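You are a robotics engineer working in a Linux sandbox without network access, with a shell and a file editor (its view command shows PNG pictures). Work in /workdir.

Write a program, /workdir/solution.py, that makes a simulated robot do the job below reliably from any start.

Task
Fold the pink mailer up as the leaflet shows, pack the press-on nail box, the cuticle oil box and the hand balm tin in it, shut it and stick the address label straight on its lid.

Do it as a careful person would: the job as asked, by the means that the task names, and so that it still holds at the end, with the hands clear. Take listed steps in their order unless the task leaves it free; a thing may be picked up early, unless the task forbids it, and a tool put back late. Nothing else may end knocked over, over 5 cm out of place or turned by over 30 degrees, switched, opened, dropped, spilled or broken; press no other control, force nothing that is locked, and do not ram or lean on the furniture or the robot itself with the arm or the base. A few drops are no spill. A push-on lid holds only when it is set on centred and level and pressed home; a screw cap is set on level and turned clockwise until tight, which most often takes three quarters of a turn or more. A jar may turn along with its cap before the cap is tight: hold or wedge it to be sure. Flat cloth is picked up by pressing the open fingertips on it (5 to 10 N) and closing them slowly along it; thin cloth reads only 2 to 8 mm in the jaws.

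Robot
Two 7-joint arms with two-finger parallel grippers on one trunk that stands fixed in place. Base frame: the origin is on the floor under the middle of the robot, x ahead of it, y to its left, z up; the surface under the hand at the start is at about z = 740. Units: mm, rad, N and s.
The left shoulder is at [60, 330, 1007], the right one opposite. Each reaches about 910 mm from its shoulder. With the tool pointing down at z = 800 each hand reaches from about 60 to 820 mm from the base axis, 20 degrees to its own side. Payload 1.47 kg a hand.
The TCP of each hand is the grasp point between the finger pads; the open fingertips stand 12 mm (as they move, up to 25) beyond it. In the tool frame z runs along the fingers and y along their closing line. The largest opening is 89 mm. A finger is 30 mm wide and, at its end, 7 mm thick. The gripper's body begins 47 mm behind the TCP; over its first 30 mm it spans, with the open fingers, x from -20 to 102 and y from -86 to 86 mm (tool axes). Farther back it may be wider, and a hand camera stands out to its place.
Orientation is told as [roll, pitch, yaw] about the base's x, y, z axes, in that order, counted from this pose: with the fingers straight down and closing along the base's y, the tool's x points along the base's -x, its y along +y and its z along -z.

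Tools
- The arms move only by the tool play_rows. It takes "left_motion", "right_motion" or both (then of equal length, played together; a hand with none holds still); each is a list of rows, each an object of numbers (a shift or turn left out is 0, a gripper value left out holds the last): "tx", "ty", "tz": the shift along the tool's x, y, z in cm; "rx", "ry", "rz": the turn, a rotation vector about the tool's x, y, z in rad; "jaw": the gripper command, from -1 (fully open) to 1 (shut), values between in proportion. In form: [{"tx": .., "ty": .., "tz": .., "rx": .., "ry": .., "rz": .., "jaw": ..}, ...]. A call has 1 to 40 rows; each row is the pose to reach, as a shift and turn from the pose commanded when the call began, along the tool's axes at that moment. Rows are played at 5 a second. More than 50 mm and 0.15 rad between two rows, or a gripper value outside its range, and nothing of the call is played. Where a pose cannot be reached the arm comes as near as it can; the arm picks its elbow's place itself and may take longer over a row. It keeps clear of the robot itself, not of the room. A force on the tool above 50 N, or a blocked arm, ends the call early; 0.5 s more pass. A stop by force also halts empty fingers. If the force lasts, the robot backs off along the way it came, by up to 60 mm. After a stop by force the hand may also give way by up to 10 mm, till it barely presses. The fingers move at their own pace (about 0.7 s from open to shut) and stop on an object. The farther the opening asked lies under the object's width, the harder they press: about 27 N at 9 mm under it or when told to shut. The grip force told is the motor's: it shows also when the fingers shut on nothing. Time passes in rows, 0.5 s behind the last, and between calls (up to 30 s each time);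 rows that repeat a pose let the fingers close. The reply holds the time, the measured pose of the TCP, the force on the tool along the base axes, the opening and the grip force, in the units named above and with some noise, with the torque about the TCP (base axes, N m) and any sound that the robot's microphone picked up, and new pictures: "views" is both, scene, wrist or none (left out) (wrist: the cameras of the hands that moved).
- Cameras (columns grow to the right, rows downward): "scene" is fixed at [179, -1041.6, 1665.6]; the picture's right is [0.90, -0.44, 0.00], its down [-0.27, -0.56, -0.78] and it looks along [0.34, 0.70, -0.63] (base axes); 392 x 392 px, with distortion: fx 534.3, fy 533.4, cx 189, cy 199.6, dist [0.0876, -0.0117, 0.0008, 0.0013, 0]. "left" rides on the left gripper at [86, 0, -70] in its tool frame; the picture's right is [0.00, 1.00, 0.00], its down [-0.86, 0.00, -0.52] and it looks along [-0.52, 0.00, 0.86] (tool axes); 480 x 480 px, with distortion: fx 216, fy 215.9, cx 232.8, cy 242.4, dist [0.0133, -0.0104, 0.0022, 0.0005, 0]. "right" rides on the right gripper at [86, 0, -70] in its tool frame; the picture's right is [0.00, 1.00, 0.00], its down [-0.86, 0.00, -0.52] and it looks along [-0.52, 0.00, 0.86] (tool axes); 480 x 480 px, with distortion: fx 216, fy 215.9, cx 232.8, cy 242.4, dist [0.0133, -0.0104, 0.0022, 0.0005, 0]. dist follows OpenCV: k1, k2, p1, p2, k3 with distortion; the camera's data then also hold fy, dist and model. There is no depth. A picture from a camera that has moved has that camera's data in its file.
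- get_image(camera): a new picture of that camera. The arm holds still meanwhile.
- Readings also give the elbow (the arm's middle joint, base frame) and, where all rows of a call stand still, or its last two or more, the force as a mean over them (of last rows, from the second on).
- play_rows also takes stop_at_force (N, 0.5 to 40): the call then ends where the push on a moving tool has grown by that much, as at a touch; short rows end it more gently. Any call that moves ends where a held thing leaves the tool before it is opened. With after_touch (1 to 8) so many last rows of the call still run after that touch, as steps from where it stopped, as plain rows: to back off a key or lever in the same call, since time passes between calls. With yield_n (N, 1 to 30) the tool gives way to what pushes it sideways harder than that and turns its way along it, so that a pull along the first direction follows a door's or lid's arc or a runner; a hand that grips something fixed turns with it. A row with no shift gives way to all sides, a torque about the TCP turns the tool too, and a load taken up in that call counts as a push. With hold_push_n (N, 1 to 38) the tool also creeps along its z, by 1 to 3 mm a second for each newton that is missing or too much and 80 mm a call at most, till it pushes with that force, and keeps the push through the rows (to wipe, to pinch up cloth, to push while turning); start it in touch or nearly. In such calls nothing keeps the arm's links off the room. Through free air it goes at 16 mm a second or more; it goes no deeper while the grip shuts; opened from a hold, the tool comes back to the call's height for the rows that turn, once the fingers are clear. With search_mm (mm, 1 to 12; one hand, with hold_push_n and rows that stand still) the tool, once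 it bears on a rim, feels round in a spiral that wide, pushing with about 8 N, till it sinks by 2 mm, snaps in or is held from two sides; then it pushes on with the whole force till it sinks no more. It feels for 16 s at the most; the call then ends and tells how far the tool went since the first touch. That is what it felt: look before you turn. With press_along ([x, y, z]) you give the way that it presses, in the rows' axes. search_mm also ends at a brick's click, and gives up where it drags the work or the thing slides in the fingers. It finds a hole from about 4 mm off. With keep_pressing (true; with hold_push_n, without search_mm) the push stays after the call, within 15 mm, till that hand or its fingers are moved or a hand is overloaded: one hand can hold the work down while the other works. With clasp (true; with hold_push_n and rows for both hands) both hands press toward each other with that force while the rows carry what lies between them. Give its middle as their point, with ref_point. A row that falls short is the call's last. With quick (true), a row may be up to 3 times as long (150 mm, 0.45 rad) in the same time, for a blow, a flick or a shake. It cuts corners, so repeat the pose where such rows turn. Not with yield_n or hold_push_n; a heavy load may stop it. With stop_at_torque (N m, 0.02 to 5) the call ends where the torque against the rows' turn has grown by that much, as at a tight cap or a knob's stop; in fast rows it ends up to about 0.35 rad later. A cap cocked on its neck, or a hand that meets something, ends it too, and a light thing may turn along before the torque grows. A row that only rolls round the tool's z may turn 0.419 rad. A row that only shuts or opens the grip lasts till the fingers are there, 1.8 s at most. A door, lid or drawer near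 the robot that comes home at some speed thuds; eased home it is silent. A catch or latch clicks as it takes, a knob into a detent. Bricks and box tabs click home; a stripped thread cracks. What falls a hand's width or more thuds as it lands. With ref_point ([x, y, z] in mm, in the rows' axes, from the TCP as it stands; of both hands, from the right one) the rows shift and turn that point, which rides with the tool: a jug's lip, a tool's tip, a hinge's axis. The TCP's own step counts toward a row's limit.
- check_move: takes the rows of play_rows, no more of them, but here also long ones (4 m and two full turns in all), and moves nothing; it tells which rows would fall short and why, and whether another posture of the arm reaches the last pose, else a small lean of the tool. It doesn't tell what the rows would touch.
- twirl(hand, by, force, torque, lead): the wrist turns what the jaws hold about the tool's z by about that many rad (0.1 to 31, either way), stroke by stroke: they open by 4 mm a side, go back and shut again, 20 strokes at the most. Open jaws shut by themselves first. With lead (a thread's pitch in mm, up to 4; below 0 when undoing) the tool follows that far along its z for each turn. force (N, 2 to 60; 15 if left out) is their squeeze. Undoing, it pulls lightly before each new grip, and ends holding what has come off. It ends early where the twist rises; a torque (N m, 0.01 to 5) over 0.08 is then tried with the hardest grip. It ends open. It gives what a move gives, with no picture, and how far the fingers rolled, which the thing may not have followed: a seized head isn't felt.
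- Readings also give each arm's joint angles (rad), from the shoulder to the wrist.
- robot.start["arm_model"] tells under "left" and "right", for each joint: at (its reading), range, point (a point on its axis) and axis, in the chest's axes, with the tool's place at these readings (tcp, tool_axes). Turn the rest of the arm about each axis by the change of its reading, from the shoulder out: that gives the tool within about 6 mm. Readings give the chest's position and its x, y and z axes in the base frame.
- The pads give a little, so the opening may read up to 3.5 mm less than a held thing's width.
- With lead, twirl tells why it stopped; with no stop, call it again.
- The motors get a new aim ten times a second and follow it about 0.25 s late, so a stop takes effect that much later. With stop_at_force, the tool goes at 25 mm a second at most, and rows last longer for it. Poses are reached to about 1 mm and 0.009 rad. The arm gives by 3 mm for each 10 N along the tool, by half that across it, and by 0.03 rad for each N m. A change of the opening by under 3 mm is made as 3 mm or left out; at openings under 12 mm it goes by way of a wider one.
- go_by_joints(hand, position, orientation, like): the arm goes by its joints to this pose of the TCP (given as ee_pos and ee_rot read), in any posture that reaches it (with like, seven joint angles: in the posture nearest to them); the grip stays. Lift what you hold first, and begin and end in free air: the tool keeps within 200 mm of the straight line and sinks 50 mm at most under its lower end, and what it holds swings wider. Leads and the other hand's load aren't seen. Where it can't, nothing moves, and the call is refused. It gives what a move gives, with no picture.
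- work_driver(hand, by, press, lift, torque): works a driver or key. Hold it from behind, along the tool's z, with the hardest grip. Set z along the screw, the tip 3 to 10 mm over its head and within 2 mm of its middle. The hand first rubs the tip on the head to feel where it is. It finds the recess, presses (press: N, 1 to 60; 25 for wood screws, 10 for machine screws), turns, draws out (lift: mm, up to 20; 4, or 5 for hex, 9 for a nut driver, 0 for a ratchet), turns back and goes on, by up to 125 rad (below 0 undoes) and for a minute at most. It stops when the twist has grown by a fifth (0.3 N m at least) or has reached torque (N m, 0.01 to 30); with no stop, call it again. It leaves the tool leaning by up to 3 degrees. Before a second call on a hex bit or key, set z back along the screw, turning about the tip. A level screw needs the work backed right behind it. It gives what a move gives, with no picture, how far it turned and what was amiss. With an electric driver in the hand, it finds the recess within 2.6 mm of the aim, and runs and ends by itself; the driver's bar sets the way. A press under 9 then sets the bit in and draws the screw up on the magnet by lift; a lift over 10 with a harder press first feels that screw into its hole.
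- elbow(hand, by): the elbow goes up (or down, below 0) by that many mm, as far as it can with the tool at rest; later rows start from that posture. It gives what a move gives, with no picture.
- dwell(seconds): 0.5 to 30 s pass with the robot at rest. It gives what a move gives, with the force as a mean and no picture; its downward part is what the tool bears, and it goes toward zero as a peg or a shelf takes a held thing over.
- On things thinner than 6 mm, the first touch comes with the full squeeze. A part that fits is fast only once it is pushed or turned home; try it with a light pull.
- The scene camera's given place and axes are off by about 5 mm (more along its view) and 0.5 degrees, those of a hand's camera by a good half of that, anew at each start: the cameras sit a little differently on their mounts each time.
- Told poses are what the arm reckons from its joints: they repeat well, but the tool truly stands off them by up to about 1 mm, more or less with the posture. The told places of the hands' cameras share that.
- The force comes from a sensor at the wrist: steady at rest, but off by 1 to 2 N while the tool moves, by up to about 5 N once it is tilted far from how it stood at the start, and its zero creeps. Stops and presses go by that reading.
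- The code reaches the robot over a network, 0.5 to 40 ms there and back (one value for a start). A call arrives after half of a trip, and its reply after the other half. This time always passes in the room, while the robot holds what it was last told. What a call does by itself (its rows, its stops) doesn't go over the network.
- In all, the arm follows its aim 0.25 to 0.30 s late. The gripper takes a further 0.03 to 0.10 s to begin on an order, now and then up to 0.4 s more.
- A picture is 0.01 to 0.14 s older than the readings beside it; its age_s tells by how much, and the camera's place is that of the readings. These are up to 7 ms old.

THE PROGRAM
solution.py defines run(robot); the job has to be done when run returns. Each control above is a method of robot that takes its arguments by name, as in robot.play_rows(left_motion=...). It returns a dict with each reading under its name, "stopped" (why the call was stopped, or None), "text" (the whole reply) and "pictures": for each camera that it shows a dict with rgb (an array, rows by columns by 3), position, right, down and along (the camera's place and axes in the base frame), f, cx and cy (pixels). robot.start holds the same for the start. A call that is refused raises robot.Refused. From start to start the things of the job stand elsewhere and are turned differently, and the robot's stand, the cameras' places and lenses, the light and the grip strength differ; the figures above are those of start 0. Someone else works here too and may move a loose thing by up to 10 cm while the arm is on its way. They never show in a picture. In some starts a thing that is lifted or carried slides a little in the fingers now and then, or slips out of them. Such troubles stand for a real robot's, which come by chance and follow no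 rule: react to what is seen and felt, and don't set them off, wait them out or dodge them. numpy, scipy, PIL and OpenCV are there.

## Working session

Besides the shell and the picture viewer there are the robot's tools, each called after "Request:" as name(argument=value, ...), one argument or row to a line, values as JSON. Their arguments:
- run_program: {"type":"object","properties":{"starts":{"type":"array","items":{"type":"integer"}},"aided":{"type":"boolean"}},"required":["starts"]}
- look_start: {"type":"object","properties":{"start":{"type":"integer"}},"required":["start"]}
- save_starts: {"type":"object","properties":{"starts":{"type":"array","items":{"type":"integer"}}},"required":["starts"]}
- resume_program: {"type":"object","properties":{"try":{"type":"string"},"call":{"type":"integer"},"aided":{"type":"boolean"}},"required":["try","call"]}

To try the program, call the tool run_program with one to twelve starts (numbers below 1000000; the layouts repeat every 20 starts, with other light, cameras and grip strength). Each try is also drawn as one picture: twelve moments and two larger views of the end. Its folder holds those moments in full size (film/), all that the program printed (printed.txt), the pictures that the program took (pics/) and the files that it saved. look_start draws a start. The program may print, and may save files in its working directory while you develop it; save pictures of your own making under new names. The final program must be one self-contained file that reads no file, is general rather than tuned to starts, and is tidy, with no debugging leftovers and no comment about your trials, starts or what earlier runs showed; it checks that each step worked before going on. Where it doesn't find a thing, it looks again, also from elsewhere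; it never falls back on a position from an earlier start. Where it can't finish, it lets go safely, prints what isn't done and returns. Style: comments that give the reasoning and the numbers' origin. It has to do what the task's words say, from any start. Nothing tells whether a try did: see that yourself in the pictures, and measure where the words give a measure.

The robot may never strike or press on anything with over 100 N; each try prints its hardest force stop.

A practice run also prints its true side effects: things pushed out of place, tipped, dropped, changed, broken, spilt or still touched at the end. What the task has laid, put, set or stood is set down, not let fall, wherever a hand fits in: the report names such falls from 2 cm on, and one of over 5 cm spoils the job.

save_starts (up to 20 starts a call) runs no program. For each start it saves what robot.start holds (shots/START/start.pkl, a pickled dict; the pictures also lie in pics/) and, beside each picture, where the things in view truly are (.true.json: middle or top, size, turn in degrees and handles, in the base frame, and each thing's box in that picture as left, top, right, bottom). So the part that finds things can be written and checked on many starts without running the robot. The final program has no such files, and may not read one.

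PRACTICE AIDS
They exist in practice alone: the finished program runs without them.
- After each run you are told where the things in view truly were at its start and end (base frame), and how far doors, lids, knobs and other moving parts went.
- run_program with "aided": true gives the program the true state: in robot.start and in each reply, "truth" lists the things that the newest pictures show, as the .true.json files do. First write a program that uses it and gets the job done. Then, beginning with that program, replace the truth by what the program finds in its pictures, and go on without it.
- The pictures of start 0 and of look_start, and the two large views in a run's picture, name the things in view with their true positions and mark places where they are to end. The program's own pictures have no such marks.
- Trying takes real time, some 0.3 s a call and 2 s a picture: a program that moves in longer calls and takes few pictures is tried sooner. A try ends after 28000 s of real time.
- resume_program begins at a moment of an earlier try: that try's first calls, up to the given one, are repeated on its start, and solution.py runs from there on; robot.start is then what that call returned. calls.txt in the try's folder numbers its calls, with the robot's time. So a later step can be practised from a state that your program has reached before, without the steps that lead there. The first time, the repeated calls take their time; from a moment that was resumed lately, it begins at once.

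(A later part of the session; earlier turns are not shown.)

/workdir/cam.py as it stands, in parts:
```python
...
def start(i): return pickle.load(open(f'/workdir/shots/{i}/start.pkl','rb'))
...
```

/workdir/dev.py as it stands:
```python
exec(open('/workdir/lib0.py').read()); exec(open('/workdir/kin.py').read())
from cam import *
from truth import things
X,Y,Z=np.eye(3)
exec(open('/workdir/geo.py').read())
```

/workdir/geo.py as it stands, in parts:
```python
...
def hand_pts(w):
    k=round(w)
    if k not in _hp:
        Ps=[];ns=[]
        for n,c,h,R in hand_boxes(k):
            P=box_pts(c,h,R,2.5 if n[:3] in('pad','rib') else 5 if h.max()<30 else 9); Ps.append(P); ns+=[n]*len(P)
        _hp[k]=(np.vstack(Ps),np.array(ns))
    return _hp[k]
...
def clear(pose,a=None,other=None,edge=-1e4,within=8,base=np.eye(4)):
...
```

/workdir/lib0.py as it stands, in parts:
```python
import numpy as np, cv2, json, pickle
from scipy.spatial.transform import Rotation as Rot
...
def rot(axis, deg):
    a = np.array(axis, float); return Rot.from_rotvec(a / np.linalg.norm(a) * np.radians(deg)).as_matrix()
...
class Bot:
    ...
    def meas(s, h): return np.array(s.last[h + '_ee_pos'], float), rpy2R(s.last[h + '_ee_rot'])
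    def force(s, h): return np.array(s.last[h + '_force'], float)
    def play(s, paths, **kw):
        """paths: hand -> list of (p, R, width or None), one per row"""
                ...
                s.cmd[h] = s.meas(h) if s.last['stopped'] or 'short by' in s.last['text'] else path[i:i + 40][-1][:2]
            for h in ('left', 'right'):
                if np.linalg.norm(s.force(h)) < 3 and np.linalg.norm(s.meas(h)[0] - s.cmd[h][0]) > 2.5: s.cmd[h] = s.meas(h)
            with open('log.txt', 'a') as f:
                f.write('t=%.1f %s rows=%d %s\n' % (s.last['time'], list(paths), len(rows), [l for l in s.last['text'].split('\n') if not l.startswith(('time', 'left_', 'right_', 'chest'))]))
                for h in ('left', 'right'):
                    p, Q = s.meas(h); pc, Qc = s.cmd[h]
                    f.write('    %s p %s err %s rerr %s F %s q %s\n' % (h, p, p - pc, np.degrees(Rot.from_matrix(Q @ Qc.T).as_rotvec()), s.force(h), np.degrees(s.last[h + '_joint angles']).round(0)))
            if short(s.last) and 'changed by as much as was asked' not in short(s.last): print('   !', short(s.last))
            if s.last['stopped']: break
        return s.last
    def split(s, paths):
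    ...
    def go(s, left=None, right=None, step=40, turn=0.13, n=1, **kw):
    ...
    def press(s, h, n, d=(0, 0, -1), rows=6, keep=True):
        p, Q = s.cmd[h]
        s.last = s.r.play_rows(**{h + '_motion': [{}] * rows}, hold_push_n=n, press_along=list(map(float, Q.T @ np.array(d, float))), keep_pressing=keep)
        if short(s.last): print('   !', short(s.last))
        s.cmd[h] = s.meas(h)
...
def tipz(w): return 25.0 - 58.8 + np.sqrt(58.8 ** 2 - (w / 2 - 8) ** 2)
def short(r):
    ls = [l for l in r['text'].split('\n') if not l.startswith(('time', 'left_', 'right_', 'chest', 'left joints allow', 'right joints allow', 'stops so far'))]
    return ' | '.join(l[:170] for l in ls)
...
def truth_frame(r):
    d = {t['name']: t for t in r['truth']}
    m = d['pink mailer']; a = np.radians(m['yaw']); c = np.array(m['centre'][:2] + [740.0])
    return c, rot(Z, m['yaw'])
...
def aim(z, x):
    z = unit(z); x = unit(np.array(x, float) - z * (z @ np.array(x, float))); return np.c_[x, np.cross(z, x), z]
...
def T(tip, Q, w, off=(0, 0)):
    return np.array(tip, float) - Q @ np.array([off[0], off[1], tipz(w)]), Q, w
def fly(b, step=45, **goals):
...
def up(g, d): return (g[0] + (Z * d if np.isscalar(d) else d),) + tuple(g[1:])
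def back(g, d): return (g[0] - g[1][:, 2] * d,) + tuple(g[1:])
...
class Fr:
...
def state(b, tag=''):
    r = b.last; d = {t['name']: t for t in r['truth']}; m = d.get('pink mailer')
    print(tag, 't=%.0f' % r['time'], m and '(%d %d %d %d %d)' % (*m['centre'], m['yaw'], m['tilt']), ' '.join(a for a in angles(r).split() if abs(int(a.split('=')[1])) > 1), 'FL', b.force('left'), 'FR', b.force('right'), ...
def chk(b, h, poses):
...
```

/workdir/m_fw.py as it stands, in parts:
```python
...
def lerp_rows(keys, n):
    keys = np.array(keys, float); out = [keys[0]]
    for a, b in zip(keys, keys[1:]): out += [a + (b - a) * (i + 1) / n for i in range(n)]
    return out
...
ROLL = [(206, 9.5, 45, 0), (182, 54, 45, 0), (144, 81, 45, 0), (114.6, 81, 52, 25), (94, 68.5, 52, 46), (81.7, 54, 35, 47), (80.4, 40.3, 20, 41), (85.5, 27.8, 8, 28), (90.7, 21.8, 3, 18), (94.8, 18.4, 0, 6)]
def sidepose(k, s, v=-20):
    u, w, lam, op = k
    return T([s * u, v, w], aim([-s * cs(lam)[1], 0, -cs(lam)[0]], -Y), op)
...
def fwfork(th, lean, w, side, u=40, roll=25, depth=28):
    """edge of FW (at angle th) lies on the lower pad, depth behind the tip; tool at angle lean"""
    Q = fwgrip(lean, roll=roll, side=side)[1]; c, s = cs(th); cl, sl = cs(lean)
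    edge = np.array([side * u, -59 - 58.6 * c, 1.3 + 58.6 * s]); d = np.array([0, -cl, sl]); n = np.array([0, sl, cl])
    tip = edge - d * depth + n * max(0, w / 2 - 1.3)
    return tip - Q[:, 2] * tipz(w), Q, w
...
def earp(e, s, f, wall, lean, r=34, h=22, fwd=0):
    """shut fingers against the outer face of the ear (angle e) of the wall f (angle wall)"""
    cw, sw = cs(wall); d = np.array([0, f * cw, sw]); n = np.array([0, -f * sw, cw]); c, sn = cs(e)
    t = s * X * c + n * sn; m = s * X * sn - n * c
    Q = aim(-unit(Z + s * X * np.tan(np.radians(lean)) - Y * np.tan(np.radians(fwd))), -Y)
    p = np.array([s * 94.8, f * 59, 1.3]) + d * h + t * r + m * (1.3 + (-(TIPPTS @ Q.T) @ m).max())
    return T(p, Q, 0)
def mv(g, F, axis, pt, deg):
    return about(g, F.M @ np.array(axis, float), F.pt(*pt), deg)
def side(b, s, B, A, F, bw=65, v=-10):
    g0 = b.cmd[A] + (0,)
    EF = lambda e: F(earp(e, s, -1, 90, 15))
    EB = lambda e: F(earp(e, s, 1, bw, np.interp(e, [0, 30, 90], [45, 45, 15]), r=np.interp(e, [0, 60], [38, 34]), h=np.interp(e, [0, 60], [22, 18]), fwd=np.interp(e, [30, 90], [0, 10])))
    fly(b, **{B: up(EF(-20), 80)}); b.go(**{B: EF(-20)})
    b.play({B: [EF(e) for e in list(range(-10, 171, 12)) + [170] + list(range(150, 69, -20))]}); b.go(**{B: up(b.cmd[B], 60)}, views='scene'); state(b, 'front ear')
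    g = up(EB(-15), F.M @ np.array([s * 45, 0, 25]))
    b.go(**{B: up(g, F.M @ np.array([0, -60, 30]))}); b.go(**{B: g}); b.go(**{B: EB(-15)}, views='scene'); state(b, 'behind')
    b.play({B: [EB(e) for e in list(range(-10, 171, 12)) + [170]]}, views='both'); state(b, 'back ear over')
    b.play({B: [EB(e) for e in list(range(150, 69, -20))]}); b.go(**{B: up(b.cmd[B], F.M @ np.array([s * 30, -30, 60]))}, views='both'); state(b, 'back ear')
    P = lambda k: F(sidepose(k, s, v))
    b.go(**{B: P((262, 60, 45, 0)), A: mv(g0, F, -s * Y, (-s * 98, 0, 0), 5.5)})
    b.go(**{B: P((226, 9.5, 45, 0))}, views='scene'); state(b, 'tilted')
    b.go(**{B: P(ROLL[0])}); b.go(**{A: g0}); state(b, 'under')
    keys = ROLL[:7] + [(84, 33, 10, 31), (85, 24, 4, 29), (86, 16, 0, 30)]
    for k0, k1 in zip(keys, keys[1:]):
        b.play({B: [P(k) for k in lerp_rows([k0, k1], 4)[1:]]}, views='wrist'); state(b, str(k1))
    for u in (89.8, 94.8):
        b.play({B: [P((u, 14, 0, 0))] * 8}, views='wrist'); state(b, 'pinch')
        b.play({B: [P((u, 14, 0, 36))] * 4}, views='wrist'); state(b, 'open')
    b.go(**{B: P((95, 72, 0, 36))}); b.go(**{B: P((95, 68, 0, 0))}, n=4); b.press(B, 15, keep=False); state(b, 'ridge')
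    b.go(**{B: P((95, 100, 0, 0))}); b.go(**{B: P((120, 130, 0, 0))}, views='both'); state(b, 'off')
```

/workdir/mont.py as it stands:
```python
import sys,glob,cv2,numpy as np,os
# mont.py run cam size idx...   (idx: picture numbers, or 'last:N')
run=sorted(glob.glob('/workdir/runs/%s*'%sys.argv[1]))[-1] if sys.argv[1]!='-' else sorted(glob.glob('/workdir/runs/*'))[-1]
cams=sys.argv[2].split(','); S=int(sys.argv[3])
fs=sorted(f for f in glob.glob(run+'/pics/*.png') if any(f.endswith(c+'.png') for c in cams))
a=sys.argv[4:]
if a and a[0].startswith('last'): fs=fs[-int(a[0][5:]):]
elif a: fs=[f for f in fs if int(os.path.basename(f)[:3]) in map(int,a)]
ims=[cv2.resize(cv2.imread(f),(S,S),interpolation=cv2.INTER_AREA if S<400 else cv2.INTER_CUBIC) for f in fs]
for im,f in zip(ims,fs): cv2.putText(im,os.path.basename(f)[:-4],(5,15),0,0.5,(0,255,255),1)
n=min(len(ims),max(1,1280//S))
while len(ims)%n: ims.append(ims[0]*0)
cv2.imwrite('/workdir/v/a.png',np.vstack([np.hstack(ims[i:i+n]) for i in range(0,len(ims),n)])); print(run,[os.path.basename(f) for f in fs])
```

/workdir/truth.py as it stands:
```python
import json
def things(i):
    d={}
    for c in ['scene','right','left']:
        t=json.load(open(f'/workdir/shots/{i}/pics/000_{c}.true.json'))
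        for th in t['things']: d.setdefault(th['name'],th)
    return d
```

Request:
resume_program(
  try="027_start0",
  call=32,
  aided=true,
)

```text
start 0: the program ran to its end; ended at 78 s after 11 calls; force stops 0; side effects: nail mailer front is still touched; picture: runs/030_start0/film.png
truly, at the start (base frame, mm): pink mailer middle [543.0, -113.0, 741.0], turned -74.0 degrees; press-on nail box middle [511.0, 213.0, 748.0], turned -100.0 degrees; pink mailer inside top [546.0, -112.0, 743.0], turned -74.0 degrees; cuticle oil box middle [623.0, 210.0, 750.0], turned 48.0 degrees; hand balm tin middle [696.0, 126.0, 749.0], turned -86.0 degrees; address label middle [532.0, -436.0, 815.0], turned -99.0 degrees; pink mailer right outer wall middle [579.0, -236.0, 741.0], turned to -0.0 degrees (shut 90.0, open 0.0); pink mailer right front ear middle [493.0, -254.0, 741.0], turned to -0.0 degrees (shut 90.0, open 0.0); pink mailer right wall top middle [588.0, -267.0, 741.0], turned to 0.0 degrees (shut 90.0, open 0.0); pink mailer right inner wall middle [597.0, -298.0, 741.0], turned to 0.0 degrees (shut 90.0, open 0.0); pink mailer right back ear middle [660.0, -205.0, 741.0], turned to 0.0 degrees (shut 90.0, open 0.0); pink mailer front wall middle [458.0, -138.0, 741.0], turned to 0.0 degrees (shut 90.0, open 0.0); label feeder middle [583.0, -443.0, 777.0], turned -99.0 degrees; pink mailer back wall middle [628.0, -88.0, 741.0], turned to -0.0 degrees (shut 90.0, open 0.0); pink mailer left inner wall middle [488.0, 72.0, 741.0], turned to 0.0 degrees (shut 90.0, open 0.0); pink mailer left wall top middle [497.0, 41.0, 741.0], turned to 0.0 degrees (shut 90.0, open 0.0)
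truly, at the end (base frame, mm): pink mailer middle [408.0, -109.0, 799.0], turned -90.0 degrees; press-on nail box middle [511.0, 213.0, 748.0], turned -100.0 degrees; cuticle oil box middle [623.0, 210.0, 750.0], turned 48.0 degrees; hand balm tin middle [696.0, 126.0, 749.0], turned -86.0 degrees; address label middle [532.0, -436.0, 815.0], turned -99.0 degrees; pink mailer front wall middle [396.0, -109.0, 842.0], turned to -133.4 degrees (shut 90.0, open 0.0); pink mailer left front ear middle [397.0, 12.0, 843.0], turned to 1.0 degrees (shut 90.0, open 0.0); pink mailer left outer wall middle [408.0, 19.0, 799.0], turned to -0.4 degrees (shut 90.0, open 0.0); pink mailer back wall middle [425.0, -109.0, 742.0], turned to 102.8 degrees (shut 90.0, open 0.0); pink mailer left back ear middle [423.0, 12.0, 742.0], turned to 0.7 degrees (shut 90.0, open 0.0); pink mailer right front ear middle [397.0, -230.0, 843.0], turned to 1.0 degrees (shut 90.0, open 0.0); pink mailer lid middle [506.0, -109.0, 765.0], turned to 24.7 degrees (shut 90.0, open 0.0); pink mailer left lid wing middle [507.0, 0.0, 766.0], turned to 0.6 degrees (shut 90.0, open 0.0); pink mailer right outer wall middle [408.0, -237.0, 799.0], turned to -0.0 degrees (shut 90.0, open 0.0); pink mailer right back ear middle [423.0, -230.0, 742.0], turned to 0.0 degrees (shut 90.0, open 0.0); pink mailer right wall top middle [408.0, -270.0, 799.0], turned to 0.0 degrees (shut 90.0, open 0.0)
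truly, parts that move: pink mailer right outer wall turns from 90 (shut) to 0 (open) degrees: -0 at the start, -2.1 to -0 on the way, -0 at the end; pink mailer right front ear turns from 90 (shut) to 0 (open) degrees: -0 at the start, -1.4 to 1 on the way, 1 at the end; pink mailer right wall top turns from 90 (shut) to 0 (open) degrees: 0 at the start, 0 to 0 on the way, 0 at the end; pink mailer right inner wall turns from 90 (shut) to 0 (open) degrees: 0 at the start, 0 to 0 on the way, 0 at the end; pink mailer right back ear turns from 90 (shut) to 0 (open) degrees: 0 at the start, 0 to 0 on the way, 0 at the end; pink mailer front wall turns from 90 (shut) to 0 (open) degrees: 0 at the start, -133.4 to 0 on the way, -133.4 at the end; pink mailer back wall turns from 90 (shut) to 0 (open) degrees: -0 at the start, -0 to 142.9 on the way, 102.8 at the end; pink mailer left inner wall turns from 90 (shut) to 0 (open) degrees: 0 at the start, 0 to 0 on the way, 0 at the end
[-41.3 -71.1  67.4]
away t=63 (501 -108 782 -89 142) BW=138 FW=-22 LOW=-2 L=4 FL [4.2 1.6 9.8] FR [-0.2 -0.1 -0.4] w 3.2 0.0
150 t=64 (505 -108 782 -89 149) BW=139 FW=-33 LBE=-2 LOW=-3 L=10 FL [ 6.5  1.6 15. ] FR [ 0.1 -0.5 -0.1] w 3.2 0.0
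155 t=65 (498 -109 782 -89 165) BW=140 FW=-48 LBE=-4 LOW=-2 L=25 FL [ 2.9 -0.4  6.6] FR [ 0.4 -0.3 -0.4] w 3.2 0.0
160 t=66 (501 -109 781 -89 173) BW=140 FW=-57 LBE=-6 L=33 FL [3.3 0.4 6.7] FR [ 0.2 -0.2  0. ] w 3.2 0.0
165 t=66 (502 -109 778 -89 178) BW=141 FW=-65 LBE=-8 L=41 FL [2.  1.9 5.5] FR [ 0.2 -0.3  0.1] w 3.2 0.0
170 t=68 (505 -108 776 -89 171) BW=142 FW=-73 LBE=-10 L=48 FL [1.5 1.8 4.8] FR [ 0.2 -0.3  0.2] w 3.2 0.0
175 t=68 (509 -108 773 -89 163) BW=142 FW=-80 LBE=-12 L=55 FL [1.8 1.  4.2] FR [ 0.2 -0.4  0.1] w 3.2 0.0
180 t=69 (512 -108 769 -89 156) BW=143 FW=-87 LBE=-14 L=61 FL [2.  1.6 4.1] FR [ 0.3 -0.3  0.1] w 3.2 0.0
100 t=73 (430 -108 803 -89 125) BW=112 FW=-35 LBE=-2 L=25 FL [ 0.5 -0.6  0.4] FR [ 0.1 -0.5  0.1] w 2.9 0.0
80 t=74 (412 -109 815 -89 104) BW=89 FW=-35 L=25 FL [-0.4 -1.4  1.2] FR [ 0.2 -0.3 -0.2] w 2.9 0.0
   ! stopped in row 13 (left hand): the held thing left the tool; the commanded pose is now the measured one
down t=78 (408 -109 799 -90 103) FW=-133 L=25 FL [-0.7  0.6  2.8] FR [ 0.6 -0.1  0. ] w 0.0 0.0
```

```bash
cd /workdir
cat > /tmp/a.py <<'E'
exec(open('/workdir/dev.py').read()); exec(open('/workdir/m_fw.py').read())
s=1; A=fwfork(90,90,0,-1,roll=20,depth=26)
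for bw in (65,90):
 for lean in (30,35,40):
  out=[]
  for e in (-15,0,15,30,45,60):
    g=earp(e,s,1,bw,lean,r=44,h=16)
    P=hand_pts(0)[0]@g[1].T+g[0]; low=P[P[:,2]<78]
    out.append('%d: %s [u%d v%d]'%(e,clear(g,dict(FW=90,BW=bw,RBE=max(e,0),RFE=80),A,within=8),low[:,0].max(),low[:,1].max()))
  print(bw,lean); print('   '+'\n   '.join(out[::2]))
for bw,v,w in((65,29,63.5),(78,14,61.5),(90,0,56.5)):
  for ln in (0,12):
    g=T([96,v,w+1],aim([-np.sin(np.radians(ln)),0,-np.cos(np.radians(ln))],X),60); print(bw,ln,clear(g,dict(FW=90,BW=bw,RBE=88,RFE=88),A,within=8))
g2=T([-95,0,8],aim([0,0.1,-1],-Y),25); print(clear(g2,dict(FW=90,BW=90,LBE=88,LFE=88),g))
E
python3 /tmp/a.py
```

```text
65 30
   -15: RBE/pad+:-1.2 RLW/palm:-0.6 table/pad-:2.0 [u237 v118]
   15: RBE/rib+:-1.3 [u237 v100]
   45: RBE/pad+:0.0 [u228 v77]
65 35
   -15: RBE/pad+:-1.0 table/pad-:1.6 RLW/palm:2.3 [u248 v118]
   15: RBE/pad+:-1.3 ROW/pad-:7.6 [u251 v100]
   45: RBE/pad+:-0.0 [u237 v77]
65 40
   -15: RBE/pad+:-0.3 table/pad-:1.1 [u265 v147]
   15: RBE/pad+:-1.2 ROW/pad-:7.1 [u262 v100]
   45: RBE/pad+:0.0 [u251 v77]
90 30
   -15: RLW/body:0.8 [u228 v116]
   15: RBE/pad+:-0.0 RLW/palm:1.9 [u237 v94]
   45: RBE/pad+:0.0 RLW/body:0.0 [u232 v68]
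90 35
   -15: RLW/palm:4.6 [u238 v116]
   15: RBE/pad+:-0.0 [u247 v94]
   45: RBE/pad+:0.0 RLW/palm:4.1 [u242 v68]
90 40
   -15:  [u253 v116]
   15: RBE/pad+:-0.0 [u262 v94]
   45: RBE/pad+:0.0 [u257 v68]
65 0 RBE/pad-:3.1
65 12 RBE/pad-:2.8
78 0 RLW/outer-:-1.2 L/knuckle-:-0.0 RBE/pad-:2.6
78 12 RLW/outer-:-1.2 RBE/pad-:2.3
90 0 L/knuckle-:-1.1 RLW/knuckle-:-1.1 RBE/pad-:1.7 RFE/pad+:1.7 TF/body:3.7
90 12 RLW/knuckle-:-1.1 RBE/pad-:1.4 RFE/pad+:1.4 L/body:3.7
LOW/pad+:3.9 base/pad-:3.9 table/pad+:6.5
```

```bash
cd /workdir && python3 - <<'E'
s=open('m_fw.py').read()
s=s[:s.index('def side(')]+'''def ears(b, s, B, F, bw):
    EF = lambda e: F(earp(e, s, -1, 90, 15))
    EB = lambda e: F(earp(e, s, 1, bw, np.interp(e, [45, 100], [40, 15]), r=np.interp(e, [0, 60], [42, 34]), h=np.interp(e, [0, 60], [22, 18]), fwd=np.interp(e, [45, 100], [0, 10 + max(0, bw - 65)])))
    fly(b, **{B: up(EF(-20), 70)}); b.go(**{B: EF(-20)})
    b.play({B: [EF(e) for e in list(range(-10, 171, 12)) + [170] + list(range(150, 69, -20))]}); b.go(**{B: up(b.cmd[B], 60)}, views='scene'); state(b, 'front ear')
    g = up(EB(-15), F.M @ np.array([s * 32, 0, 25]))
    b.go(**{B: up(g, F.M @ np.array([0, -60, 30]))}); b.go(**{B: g}); b.go(**{B: EB(-15)}, views='scene'); state(b, 'behind')
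    b.play({B: [EB(e) for e in list(range(-10, 171, 12)) + [170]]}, views='both'); state(b, 'back ear over')
    b.play({B: [EB(e) for e in list(range(150, 69, -20))]}); b.go(**{B: up(b.cmd[B], F.M @ np.array([s * 30, -30, 60]))}, views='both'); state(b, 'back ear')
def k2(b, s, B, F):
    Q = aim(rot(X, 2) @ np.array([-s * 0.15, 0, -1]), s * X)
    K = lambda v, w: F(T([s * 96, v, w], Q, 60))
    fly(b, **{B: K(28, 90)}); b.go(**{B: K(28, 66)}); b.press(B, 5, keep=False); state(b, 'k2 touch')
    p, Qm = b.cmd[B]
    b.go(**{B: (p + F.M @ np.array([0, -30, -6]), Qm)}, n=12, hold_push_n=6, views='both'); state(b, 'k2 dragged'); b.cmd[B] = b.meas(B)
    b.press(B, 14); state(b, 'k2 pressed'); print(F.M.T @ (b.meas(B)[0] + b.meas(B)[1][:, 2] * tipz(60) - F.c))
def k1(b, s, A, F):
    Q = aim([0, 0.12, -1], -Y)
    fly(b, **{A: F(T([s * 97, 0, 90], Q, 30))}); b.go(**{A: F(T([s * 97, 0, 9], Q, 30))})
    b.go(**{A: F(T([s * 94.8, 0, 9], Q, 0))}, n=6, views='both'); state(b, 'k1')
def roll(b, s, B, A, F, v=-15):
    g0 = b.cmd[A] + (0,)
    P = lambda k: F(sidepose(k, s, v))
    fly(b, **{B: P((262, 90, 45, 0))})
    b.go(**{B: P((262, 60, 45, 0)), A: mv(g0, F, -s * Y, (-s * 98, 0, 0), 5.5)})
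    b.go(**{B: P((226, 9.5, 45, 0))}, views='scene'); state(b, 'tilted')
    b.go(**{B: P(ROLL[0])}); b.go(**{A: g0}); state(b, 'under')
    keys = ROLL[:7] + [(84, 33, 10, 31), (85, 24, 4, 29), (86, 16, 0, 30)]
    for k0, k1 in zip(keys, keys[1:]):
        b.play({B: [P(k) for k in lerp_rows([k0, k1], 4)[1:]]}, views='wrist'); state(b, str(k1))
    for u in (89.8, 94.8):
        b.play({B: [P((u, 14, 0, 0))] * 8}, views='wrist'); state(b, 'pinch')
        b.play({B: [P((u, 14, 0, 36))] * 4}, views='wrist'); state(b, 'open')
    b.go(**{B: P((95, 72, 0, 36))}); b.go(**{B: P((95, 68, 0, 0))}, n=4); b.press(B, 15, keep=False); state(b, 'ridge')
    b.go(**{B: P((95, 100, 0, 0))}); b.go(**{B: P((120, 130, 0, 0))}, views='both'); state(b, 'off')
'''
open('m_fw.py','w').write(s)
s=open('lib0.py').read()
s=s.replace("""print(tag, 't=%.0f' % r['time'], m and""","""print(tag, m and""").replace("'FL', b.force('left'), 'FR', b.force('right'), 'w', r['left_grip_width'], r['right_grip_width'])","'F', b.force('left').round().astype(int), b.force('right').round().astype(int), 'w', r['left_grip_width'], r['right_grip_width'])")
open('lib0.py','w').write(s)
E
cat > m_exp.py <<'E'
def run(robot):
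    b = Bot(robot); s = 1; B, A = 'right', 'left'
    b.go(**{A: up(b.cmd[A], np.array([-15, 38, 2])) + (0,)}, n=4, views='scene'); state(b)
    F = Fr(*truth_frame(b.last))
    ears(b, s, B, F, 65)
    k2(b, s, B, F)
    b.go(**{A: b.cmd[A] + (25,)}, n=4); b.go(**{A: back(b.cmd[A], 60)}, views='both'); state(b, 'released')
    F = Fr(*truth_frame(b.last))
    ears(b, -s, A, F, 90)
    F = Fr(*truth_frame(b.last))
    k1(b, -s, A, F)
    b.go(**{B: up(b.cmd[B], F.M @ np.array([10, 0, 40]))}, views='both'); state(b, 'k2 off')
E
cat lib0.py m_fw.py m_exp.py > solution.py
```

```text
(no output)
```

Request:
resume_program(
  try="028_start0",
  call=37,
  aided=true,
)

```text
start 0: the program ran to its end; ended at 170 s after 32 calls; force stops 0; side effects: none; picture: runs/031_start0/film.png
truly, at the start (base frame, mm): pink mailer middle [543.0, -113.0, 741.0], turned -74.0 degrees; press-on nail box middle [511.0, 213.0, 748.0], turned -100.0 degrees; pink mailer inside top [546.0, -112.0, 743.0], turned -74.0 degrees; cuticle oil box middle [623.0, 210.0, 750.0], turned 48.0 degrees; hand balm tin middle [696.0, 126.0, 749.0], turned -86.0 degrees; address label middle [532.0, -436.0, 815.0], turned -99.0 degrees; pink mailer right outer wall middle [579.0, -236.0, 741.0], turned to -0.0 degrees (shut 90.0, open 0.0); pink mailer right front ear middle [493.0, -254.0, 741.0], turned to -0.0 degrees (shut 90.0, open 0.0); pink mailer right wall top middle [588.0, -267.0, 741.0], turned to 0.0 degrees (shut 90.0, open 0.0); pink mailer right inner wall middle [597.0, -298.0, 741.0], turned to 0.0 degrees (shut 90.0, open 0.0); pink mailer right back ear middle [660.0, -205.0, 741.0], turned to 0.0 degrees (shut 90.0, open 0.0); pink mailer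 front wall middle [458.0, -138.0, 741.0], turned to 0.0 degrees (shut 90.0, open 0.0); label feeder middle [583.0, -443.0, 777.0], turned -99.0 degrees; pink mailer back wall middle [628.0, -88.0, 741.0], turned to -0.0 degrees (shut 90.0, open 0.0); pink mailer left inner wall middle [488.0, 72.0, 741.0], turned to 0.0 degrees (shut 90.0, open 0.0); pink mailer left wall top middle [497.0, 41.0, 741.0], turned to 0.0 degrees (shut 90.0, open 0.0)
truly, at the end (base frame, mm): pink mailer middle [429.0, -170.0, 741.0], turned -60.0 degrees; press-on nail box middle [511.0, 213.0, 748.0], turned -100.0 degrees; pink mailer inside top [433.0, -168.0, 743.0], turned -60.0 degrees; cuticle oil box middle [623.0, 210.0, 750.0], turned 48.0 degrees; hand balm tin middle [696.0, 126.0, 749.0], turned -86.0 degrees; address label middle [532.0, -436.0, 815.0], turned -99.0 degrees; pink mailer left lid wing middle [445.0, -35.0, 857.0], turned to 1.5 degrees (shut 90.0, open 0.0); pink mailer lid middle [499.0, -130.0, 856.0], turned to -1.5 degrees (shut 90.0, open 0.0); pink mailer back wall middle [485.0, -138.0, 771.0], turned to 80.0 degrees (shut 90.0, open 0.0); pink mailer left back ear middle [424.0, -33.0, 769.0], turned to 0.8 degrees (shut 90.0, open 0.0); pink mailer left front ear middle [331.0, -112.0, 780.0], turned to 82.0 degrees (shut 90.0, open 0.0); pink mailer right back ear middle [511.0, -235.0, 774.0], turned to 85.2 degrees (shut 90.0, open 0.0); pink mailer front wall middle [362.0, -208.0, 764.0], turned to 51.3 degrees (shut 90.0, open 0.0); pink mailer left outer wall middle [366.0, -59.0, 742.0], turned to 0.0 degrees (shut 90.0, open 0.0); pink mailer left wall top middle [349.0, -30.0, 742.0], turned to 0.2 degrees (shut 90.0, open 0.0); pink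 mailer right front ear middle [429.0, -282.0, 780.0], turned to 83.9 degrees (shut 90.0, open 0.0)
truly, parts that move: pink mailer right outer wall turns from 90 (shut) to 0 (open) degrees: -0 at the start, -0 to 0.7 on the way, 0 at the end; pink mailer right front ear turns from 90 (shut) to 0 (open) degrees: -0 at the start, -1.4 to 85.5 on the way, 83.9 at the end; pink mailer right wall top turns from 90 (shut) to 0 (open) degrees: 0 at the start, 0 to 0 on the way, -0 at the end; pink mailer right inner wall turns from 90 (shut) to 0 (open) degrees: 0 at the start, 0 to 0 on the way, 0 at the end; pink mailer right back ear turns from 90 (shut) to 0 (open) degrees: 0 at the start, 0 to 166.2 on the way, 85.2 at the end; pink mailer front wall turns from 90 (shut) to 0 (open) degrees: 0 at the start, 0 to 90.3 on the way, 51.3 at the end; pink mailer back wall turns from 90 (shut) to 0 (open) degrees: -0 at the start, -0 to 88.8 on the way, 80 at the end; pink mailer left inner wall turns from 90 (shut) to 0 (open) degrees: 0 at the start, 0 to 0 on the way, 0 at the end
 (442 -66 742 -91 0) BW=67 FW=89 F [ 1 -3  6] [0 0 0] w 3.2 0.0
front ear (441 -64 742 -90 0) BW=68 FW=90 RFE=84 F [0 1 5] [0 0 0] w 3.2 0.0
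behind (441 -64 742 -90 0) BW=68 FW=90 RFE=84 F [0 0 6] [0 0 0] w 3.2 0.0
back ear over (441 -63 741 -90 0) BW=65 FW=90 RBE=166 RFE=84 F [0 0 4] [-1 -1  1] w 2.9 0.0
back ear (440 -64 742 -90 0) BW=66 FW=90 RBE=85 RFE=84 F [-1  0  5] [0 0 0] w 3.2 0.0
k2 touch (440 -63 741 -90 0) BW=66 FW=90 RBE=85 RFE=84 F [-1  0  3] [ 0 -1  4] w 3.2 60.5
k2 dragged (440 -63 742 -90 0) BW=86 FW=90 RBE=89 RFE=82 RLW=-3 F [0 0 2] [ 2 -2  6] w 3.2 60.8
k2 pressed (440 -63 741 -90 0) BW=88 FW=90 RBE=90 RFE=84 RLW=-5 F [0 2 3] [ 0 -2 14] w 3.2 62.1
[95.3  1.8 54.6]
released (439 -63 741 -90 0) BW=88 FW=89 L=-10 RBE=91 RFE=85 RLW=-5 F [0 0 0] [ 0 -1 13] w 24.8 62.1
front ear (440 -63 741 -90 0) LFE=82 RBE=92 RFE=85 RLW=-6 F [0 0 0] [ 0 -1 14] w 0.0 62.4
behind (440 -63 742 -90 0) RBE=92 RFE=85 RLW=-7 F [0 0 0] [ 0 -1 13] w 0.0 62.4
   ! stopped in row 15 (right hand): the held thing left the tool; the commanded pose is now the measured one
back ear over (425 -149 742 -60 0) BW=85 FW=51 LLW=2 L=-2 RBE=86 RFE=84 F [-1 -1  0] [0 0 0] w 0.0 60.5
back ear (429 -170 741 -60 0) BW=80 FW=51 LFE=82 LLW=2 L=-2 RBE=85 RFE=84 F [ 0 -1  0] [0 0 0] w 0.0 60.5
   ! left hand out of reach, approached as far as the arm can: row 6 (row 6: the arm would meet the other arm; short by 28.0 mm and 0.105 rad)
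   ! left hand out of reach, approached as far as the arm can: row 1 (row 1: the arm would meet the other arm; short by 28.0 mm and 0.035 rad)
   ! left hand out of reach, approached as far as the arm can: row 1 (row 1: the arm would meet the other arm; short by 14.0 mm and 0.017 rad)
k1 (429 -170 741 -60 0) BW=80 FW=51 LFE=82 LLW=2 L=-2 RBE=85 RFE=84 F [0 0 0] [0 0 0] w 0.0 60.5
k2 off (429 -170 741 -60 0) BW=80 FW=51 LFE=82 LLW=2 L=-2 RBE=85 RFE=84 F [0 0 0] [0 0 0] w 0.0 60.5
```

```bash
cd /workdir && grep -n -B7 -A2 "held thing left" runs/031_start0/log.txt | cut -c1-200 | tail -10; python3 mont.py - scene,left,right 400 last:17 | cut -c1-600; python3 mont.py - scene,left,right 400 66 69 72 73
```

```text
63-    right p [ 441.3 -164.1  813.2] err [ 0.3  0.4 -1.9] rerr [-0.  -0.1  0.2] F [-0.1 -1.3 13.9] q [ 89.   7. -66. 144.  27.  29.  91.]
64-t=154.7 ['left'] rows=2 ["left joints allow a turn about the tool's z of: [0.698, -6.283]"]
65-    left p [525.7 116.  807.4] err [0.4 0.3 0.4] rerr [ 0.   0.1 -0.1] F [ 0.5 -0.1  0. ] q [ -60.   68.   74.  126.  -45.   34. -144.]
66-    right p [ 441.2 -164.1  813.2] err [ 0.2  0.4 -1.9] rerr [-0.  -0.1  0.2] F [ 0.1 -0.6 13.4] q [ 89.   7. -66. 144.  27.  29.  91.]
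67-t=155.6 ['left'] rows=2 ["left joints allow a turn about the tool's z of: [0.698, -6.283]"]
68-    left p [526.   84.2 782.1] err [0.7 0.5 0.1] rerr [0.1 0.1 0.1] F [ 0.4 -0.1 -0.4] q [ -53.   69.   69.  124.  -48.   29. -141.]
69-    right p [ 441.3 -164.1  813.2] err [ 0.3  0.4 -1.9] rerr [-0.  -0.1  0.2] F [ 0.1 -0.7 13.4] q [ 89.   7. -66. 144.  27.  29.  91.]
70:t=160.3 ['left'] rows=21 ["left joints allow a turn about the tool's z of: [2.793, -6.283]", 'stopped in row 15 (right hand): the held thing left the tool; the commanded pose is now the measured on
71-    left p [449.8  36.9 779.8] err [0. 0. 0.] rerr [0. 0. 0.] F [-0.7 -1.3  0.4] q [  78.   25.  -35.  150.    6.  -24. -131.]
72-    right p [ 436.7 -166.   794.8] err [0. 0. 0.] rerr [0. 0. 0.] F [ 0.1 -0.4  0.2] q [ 84.  12. -60. 144.  35.  30.  85.]
/workdir/runs/031_start0 ['062_scene.png', '064_right.png', '064_scene.png', '069_right.png', '069_scene.png', '072_left.png', '072_scene.png', '077_scene.png', '080_scene.png', '081_left.png', '081_scene.png', '083_left.png', '083_scene.png', '086_left.png', '086_scene.png', '087_right.png', '087_scene.png']
/workdir/runs/031_start0 ['069_right.png', '069_scene.png', '072_left.png', '072_scene.png']
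```

View /workdir/v/a.png

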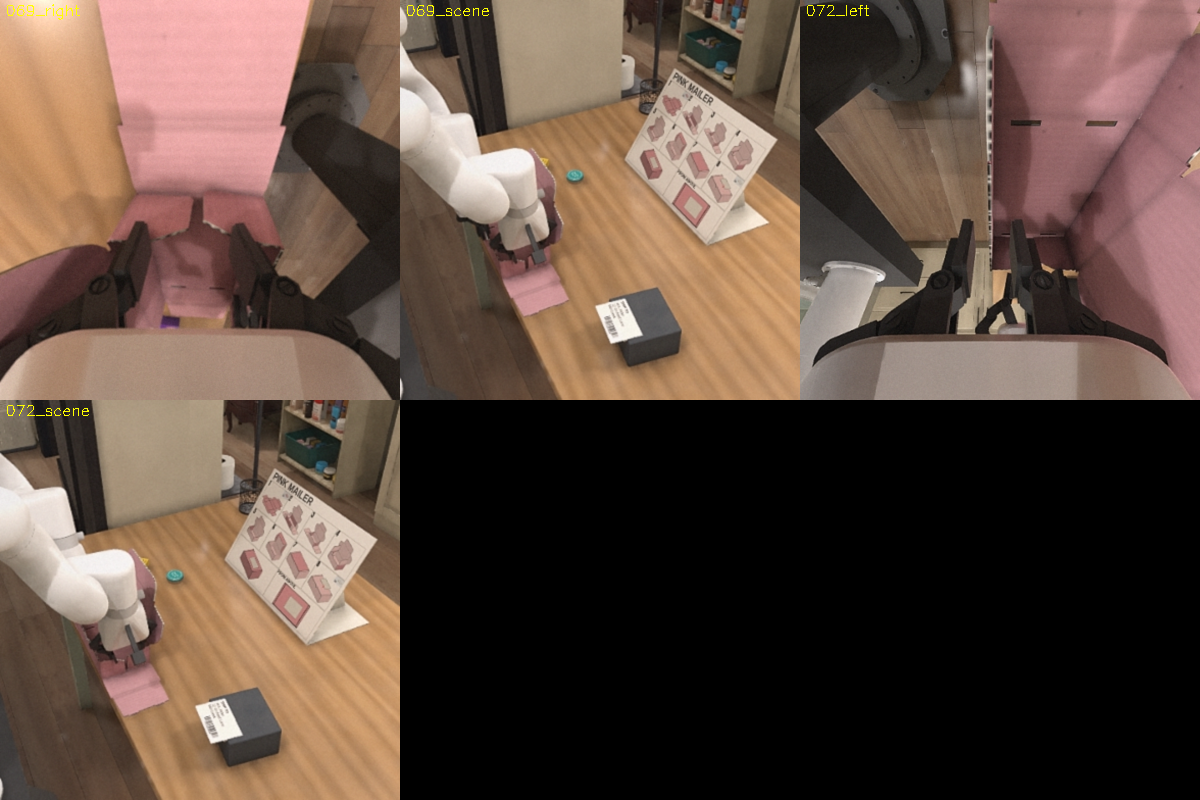

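```bash
cd /workdir && sed -n '48,56p' runs/031_start0/calls.txt; grep -E "^t=" runs/031_start0/log.txt | cut -c1-40 | sed -n '10,16p'; cat > m_exp.py <<'E'
def run(robot):
    b = Bot(robot); s = 1
    F = Fr(*truth_frame(b.last))
    G = lambda w: F(fwfork(90, 90, 0, 1, roll=20, depth=26))[:2] + (w,)
    fly(b, right=back(G(30), 60)); b.go(right=G(30)); b.go(right=G(0), n=5); state(b, 'both')
    b.go(left=b.cmd['left'] + (25,), n=4); b.go(left=back(b.cmd['left'], 60))
    b.go(right=up(b.cmd['right'], np.array([0, -35, 0])) + (0,), n=3, views='scene'); state(b, 'swapped')
    F = Fr(*truth_frame(b.last))
    ears(b, -1, 'left', F, 65)
    k2(b, -1, 'left', F)
    b.go(right=b.cmd['right'] + (25,), n=4); b.go(right=back(b.cmd['right'], 60), views='both'); state(b, 'released')
    k1(b, 1, 'right', F)
    b.go(left=up(b.cmd['left'], F.M @ np.array([-10, 0, 40])), views='both'); state(b, 'k2 off')
    roll(b, -1, 'left', 'right', F)
E
cat lib0.py m_fw.py m_exp.py > solution.py
```

```text
48 118.3 s play_rows
49 125.9 s play_rows
50 126.6 s play_rows
51 128.4 s play_rows
52 131.3 s play_rows
53 133.1 s play_rows
54 135.0 s play_rows
55 135.9 s play_rows
56 143.5 s play_rows
t=116.7 ['right'] rows=6 ["right joints 
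t=118.3 ['right'] rows=2 ["right joints 
t=125.9 ['right'] rows=35 ["right joints
t=126.6 ['right'] rows=1 ["right joints 
t=131.3 ['right'] rows=12 ["right joints
t=135.0 ['left'] rows=4 ["left joints al
t=135.9 ['left'] rows=2 ["left joints al
```

Request:
resume_program(
  try="031_start0",
  call=48,
  aided=true,
)

```text
start 0: the program ran to its end; ended at 228 s after 50 calls; force stops 0; side effects: nail mailer right front ear is still touched; nail mailer right back ear is still touched; picture: runs/032_start0/film.png
truly, at the start (base frame, mm): pink mailer middle [543.0, -113.0, 741.0], turned -74.0 degrees; press-on nail box middle [511.0, 213.0, 748.0], turned -100.0 degrees; pink mailer inside top [546.0, -112.0, 743.0], turned -74.0 degrees; cuticle oil box middle [623.0, 210.0, 750.0], turned 48.0 degrees; hand balm tin middle [696.0, 126.0, 749.0], turned -86.0 degrees; address label middle [532.0, -436.0, 815.0], turned -99.0 degrees; pink mailer right outer wall middle [579.0, -236.0, 741.0], turned to -0.0 degrees (shut 90.0, open 0.0); pink mailer right front ear middle [493.0, -254.0, 741.0], turned to -0.0 degrees (shut 90.0, open 0.0); pink mailer right wall top middle [588.0, -267.0, 741.0], turned to 0.0 degrees (shut 90.0, open 0.0); pink mailer right inner wall middle [597.0, -298.0, 741.0], turned to 0.0 degrees (shut 90.0, open 0.0); pink mailer right back ear middle [660.0, -205.0, 741.0], turned to 0.0 degrees (shut 90.0, open 0.0); pink mailer front wall middle [458.0, -138.0, 741.0], turned to 0.0 degrees (shut 90.0, open 0.0); label feeder middle [583.0, -443.0, 777.0], turned -99.0 degrees; pink mailer back wall middle [628.0, -88.0, 741.0], turned to -0.0 degrees (shut 90.0, open 0.0); pink mailer left inner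 wall middle [488.0, 72.0, 741.0], turned to 0.0 degrees (shut 90.0, open 0.0); pink mailer left wall top middle [497.0, 41.0, 741.0], turned to 0.0 degrees (shut 90.0, open 0.0)
truly, at the end (base frame, mm): pink mailer middle [441.0, -97.0, 742.0], turned -90.0 degrees; press-on nail box middle [511.0, 213.0, 748.0], turned -100.0 degrees; pink mailer inside top [445.0, -97.0, 743.0], turned -90.0 degrees; cuticle oil box middle [623.0, 210.0, 750.0], turned 48.0 degrees; hand balm tin middle [696.0, 126.0, 749.0], turned -86.0 degrees; address label middle [532.0, -436.0, 815.0], turned -99.0 degrees; pink mailer right front ear middle [406.0, -192.0, 771.0], turned to 90.1 degrees (shut 90.0, open 0.0); pink mailer right back ear middle [474.0, -192.0, 770.0], turned to 90.1 degrees (shut 90.0, open 0.0); pink mailer right outer wall middle [440.0, -225.0, 742.0], turned to 0.8 degrees (shut 90.0, open 0.0); pink mailer right wall top middle [440.0, -258.0, 742.0], turned to 0.2 degrees (shut 90.0, open 0.0); pink mailer left lid wing middle [505.0, 11.0, 859.0], turned to -1.4 degrees (shut 90.0, open 0.0); pink mailer left wall top middle [441.0, -2.0, 801.0], turned to 85.8 degrees (shut 90.0, open 0.0); pink mailer right inner wall middle [440.0, -291.0, 743.0], turned to 0.1 degrees (shut 90.0, open 0.0); pink mailer right lid wing middle [504.0, -206.0, 859.0], turned to 0.4 degrees (shut 90.0, open 0.0); pink mailer front wall middle [380.0, -97.0, 771.0], turned to 86.5 degrees (shut 90.0, open 0.0); pink mailer back wall middle [501.0, -98.0, 771.0], turned to 88.5 degrees (shut 90.0, open 0.0)
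truly, parts that move: pink mailer right outer wall turns from 90 (shut) to 0 (open) degrees: -0 at the start, -0 to 5 on the way, 0.8 at the end; pink mailer right front ear turns from 90 (shut) to 0 (open) degrees: -0 at the start, -1.4 to 91.2 on the way, 90.1 at the end; pink mailer right wall top turns from 90 (shut) to 0 (open) degrees: 0 at the start, 0 to 0.2 on the way, 0.2 at the end; pink mailer right inner wall turns from 90 (shut) to 0 (open) degrees: 0 at the start, 0 to 0.1 on the way, 0.1 at the end; pink mailer right back ear turns from 90 (shut) to 0 (open) degrees: 0 at the start, 0 to 166.2 on the way, 90.1 at the end; pink mailer front wall turns from 90 (shut) to 0 (open) degrees: 0 at the start, 0 to 89.9 on the way, 86.5 at the end; pink mailer back wall turns from 90 (shut) to 0 (open) degrees: -0 at the start, -0 to 88.9 on the way, 88.5 at the end; pink mailer left inner wall turns from 90 (shut) to 0 (open) degrees: 0 at the start, 0 to 99.4 on the way, 93.4 at the end
FE=84 F [ 0  2 13] [ 0 -1  0] w 62.1 2.9
[-93.8   1.6  55.9]
released (439 -97 741 -90 0) BW=88 FW=89 LBE=91 LFE=85 LLW=-3 L=-9 RBE=85 RFE=84 F [ 0  2 13] [ 0 -1  0] w 62.1 24.8
k1 (439 -97 741 -90 0) FW=87 LBE=92 LFE=87 LLW=-4 RBE=90 RFE=90 F [ 0  0 13] [-2 -1  4] w 62.1 2.9
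   ! stopped in row 2 (left hand): the held thing left the tool; the commanded pose is now the measured one
k2 off (442 -97 742 -91 0) FW=87 LBE=85 LFE=80 LLW=-2 RBE=90 RFE=90 F [-1  1  0] [0 0 3] w 60.0 3.2
tilted (441 -98 750 -90 5) BW=89 FW=87 RBE=90 RFE=90 ROW=5 F [0 0 0] [0 0 0] w 0.0 2.9
under (441 -98 742 -90 0) FW=87 LIW=5 LOW=11 LWT=6 RBE=90 RFE=90 F [ 0  0 -1] [ 0 -1  1] w 0.0 3.2
(182, 54, 45, 0) (441 -97 743 -90 1) LFE=80 LIW=7 LOW=32 LWT=8 RBE=90 RFE=90 F [ 0  1 -2] [ 0 -1  2] w 0.0 3.2
(144, 81, 45, 0) (441 -98 742 -90 1) LFE=86 LIW=6 LOW=60 LWT=7 RBE=90 RFE=90 F [ 0  1 -1] [ 0 -1  1] w 0.0 3.2
(114.6, 81, 52, 25) (441 -98 742 -90 0) LBE=89 LFE=89 LIW=5 LOW=83 LWT=6 RBE=90 RFE=90 F [ 0  1 -1] [ 0 -1  0] w 24.3 3.2
(94, 68.5, 52, 46) (441 -99 742 -90 0) LBE=90 LFE=90 LIW=12 LOW=90 LWT=22 RBE=91 RFE=91 F [0 2 1] [ 0 -3  0] w 45.6 3.2
(81.7, 54, 35, 47) (441 -99 742 -90 0) LBE=90 LFE=90 LIW=11 LOW=90 LWT=70 RBE=91 RFE=91 F [0 1 1] [ 0 -2  0] w 45.6 3.2
(80.4, 40.3, 20, 41) (441 -97 741 -90 0) LBE=90 LFE=90 LIW=12 LOW=90 LWT=99 RBE=90 RFE=90 F [ 0 -2  2] [-1  0  2] w 41.3 3.2
(84, 33, 10, 31) (441 -97 741 -90 0) LBE=90 LFE=90 LIW=33 LOW=90 LWT=100 RBE=90 RFE=90 F [0 0 4] [0 0 1] w 31.7 2.9
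   ! stopped in row 4 (left hand): the held thing left the tool; the commanded pose is now the measured one
(85, 24, 4, 29) (441 -97 742 -90 0) FW=86 LBE=90 LFE=90 LIW=49 LOW=90 LWT=99 RBE=90 RFE=90 F [0 0 1] [0 0 1] w 29.6 2.9
(86, 16, 0, 30) (441 -97 742 -90 0) FW=86 LBE=90 LFE=90 LIW=56 LOW=90 LWT=99 RBE=90 RFE=90 F [ 0 -1  2] [0 1 1] w 29.6 3.2
pinch (441 -97 741 -90 0) FW=86 LBE=89 LFE=89 LIW=77 LOW=89 LWT=88 RBE=90 RFE=90 F [-1  1  6] [ 0 -1  2] w 21.6 2.9
open (441 -97 741 -90 0) FW=86 LBE=90 LFE=90 LIW=99 LOW=90 LWT=80 RBE=90 RFE=90 F [0 0 0] [-1  0  2] w 36.0 3.2
   ! heard: click, click
pinch (441 -97 742 -90 0) LBE=90 LFE=90 LIW=99 LOW=90 LWT=81 RBE=90 RFE=90 F [0 0 0] [0 0 1] w 9.1 3.2
open (441 -97 741 -90 0) LBE=90 LFE=90 LIW=98 LOW=90 LWT=81 RBE=90 RFE=90 F [0 0 0] [0 0 1] w 36.5 2.9
ridge (441 -97 741 -90 0) LBE=90 LFE=90 LIW=94 LOW=90 LWT=86 RBE=90 RFE=90 F [-3  4 15] [1 0 0] w 0.0 2.9
off (441 -97 742 -90 0) BW=88 FW=86 LWT=86 RBE=90 RFE=90 F [0 0 0] [ 0 -1  1] w 0.0 2.9
```

```bash
cd /workdir
tail -3 runs/032_start0/calls.txt
python3 - <<'E'
s=open('/workdir/lib0.py').read()
s=s.replace("""            if s.last['stopped']: break
""","""            if s.last['stopped'] and 'held thing left' in s.last['stopped'] and not kw.get('strict'):
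                k = int(re.search(r'stopped in row (\\d+)', s.last['text']).group(1))
                return s.play({h: p[i + k - 1:] for h, p in paths.items()}, **kw)
            if s.last['stopped']: break
""").replace("import numpy as np, cv2, json, pickle","import numpy as np, cv2, json, pickle, re")
s=s.replace("""if short(s.last) and 'changed by as much as was asked' not in short(s.last): print""","""if short(s.last) and 'changed by as much as was asked' not in short(s.last) and 'held thing left' not in short(s.last): print""")
open('/workdir/lib0.py','w').write(s)
s=open('/workdir/m_fw.py').read()
s=s.replace("""        b.play({B: [P(k) for k in lerp_rows([k0, k1], 4)[1:]]}, views='wrist'); state(b, str(k1))
""","""        b.play({B: [P(k) for k in lerp_rows([k0, k1], 4)[1:]]})
    state(b, 'rolled')
""").replace("""    b.go(**{B: P((95, 72, 0, 36))}); b.go(**{B: P((95, 68, 0, 0))}, n=4); b.press(B, 15, keep=False); state(b, 'ridge')
    b.go(**{B: P((95, 100, 0, 0))}); b.go(**{B: P((120, 130, 0, 0))}, views='both'); state(b, 'off')
""","")
s+='''def thing(b, name):
    t = {t['name']: t for t in b.r.start['truth']}; t.update({t['name']: t for t in b.last['truth']}); return t[name]
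'''
open('/workdir/m_fw.py','w').write(s)
E
cat > m_exp.py <<'E'
def run(robot):
    b = Bot(robot)
    F = Fr(*truth_frame(b.last))
    P = lambda k: F(sidepose(k, -1, -15))
    b.go(left=P((94.8, 100, 0, 30))); b.go(left=P((94.8, 20, 0, 30))); b.go(left=P((94.8, 20, 0, 0)), n=5); state(b, 'grip')
    b.go(right=b.cmd['right'] + (30,), n=4); b.go(right=up(b.cmd['right'], 85)); state(b, 'right off')
    b.go(left=up(b.cmd['left'], np.array([10, 110, 1])) + (0,), step=20); b.go(left=up(b.cmd['left'], -1) + (0,), views='scene'); state(b, 'shifted')
    F = Fr(*truth_frame(b.last))
    roll(b, 1, 'right', 'left', F)
    b.go(left=b.cmd['left'] + (30,), n=4); b.go(left=up(b.cmd['left'], 120), right=up(b.cmd['right'], 120), views='both'); state(b, 'free')
E
cat lib0.py m_fw.py m_exp.py > solution.py
```

```text
96 226.0 s play_rows
97 226.7 s play_rows
98 227.7 s play_rows
```

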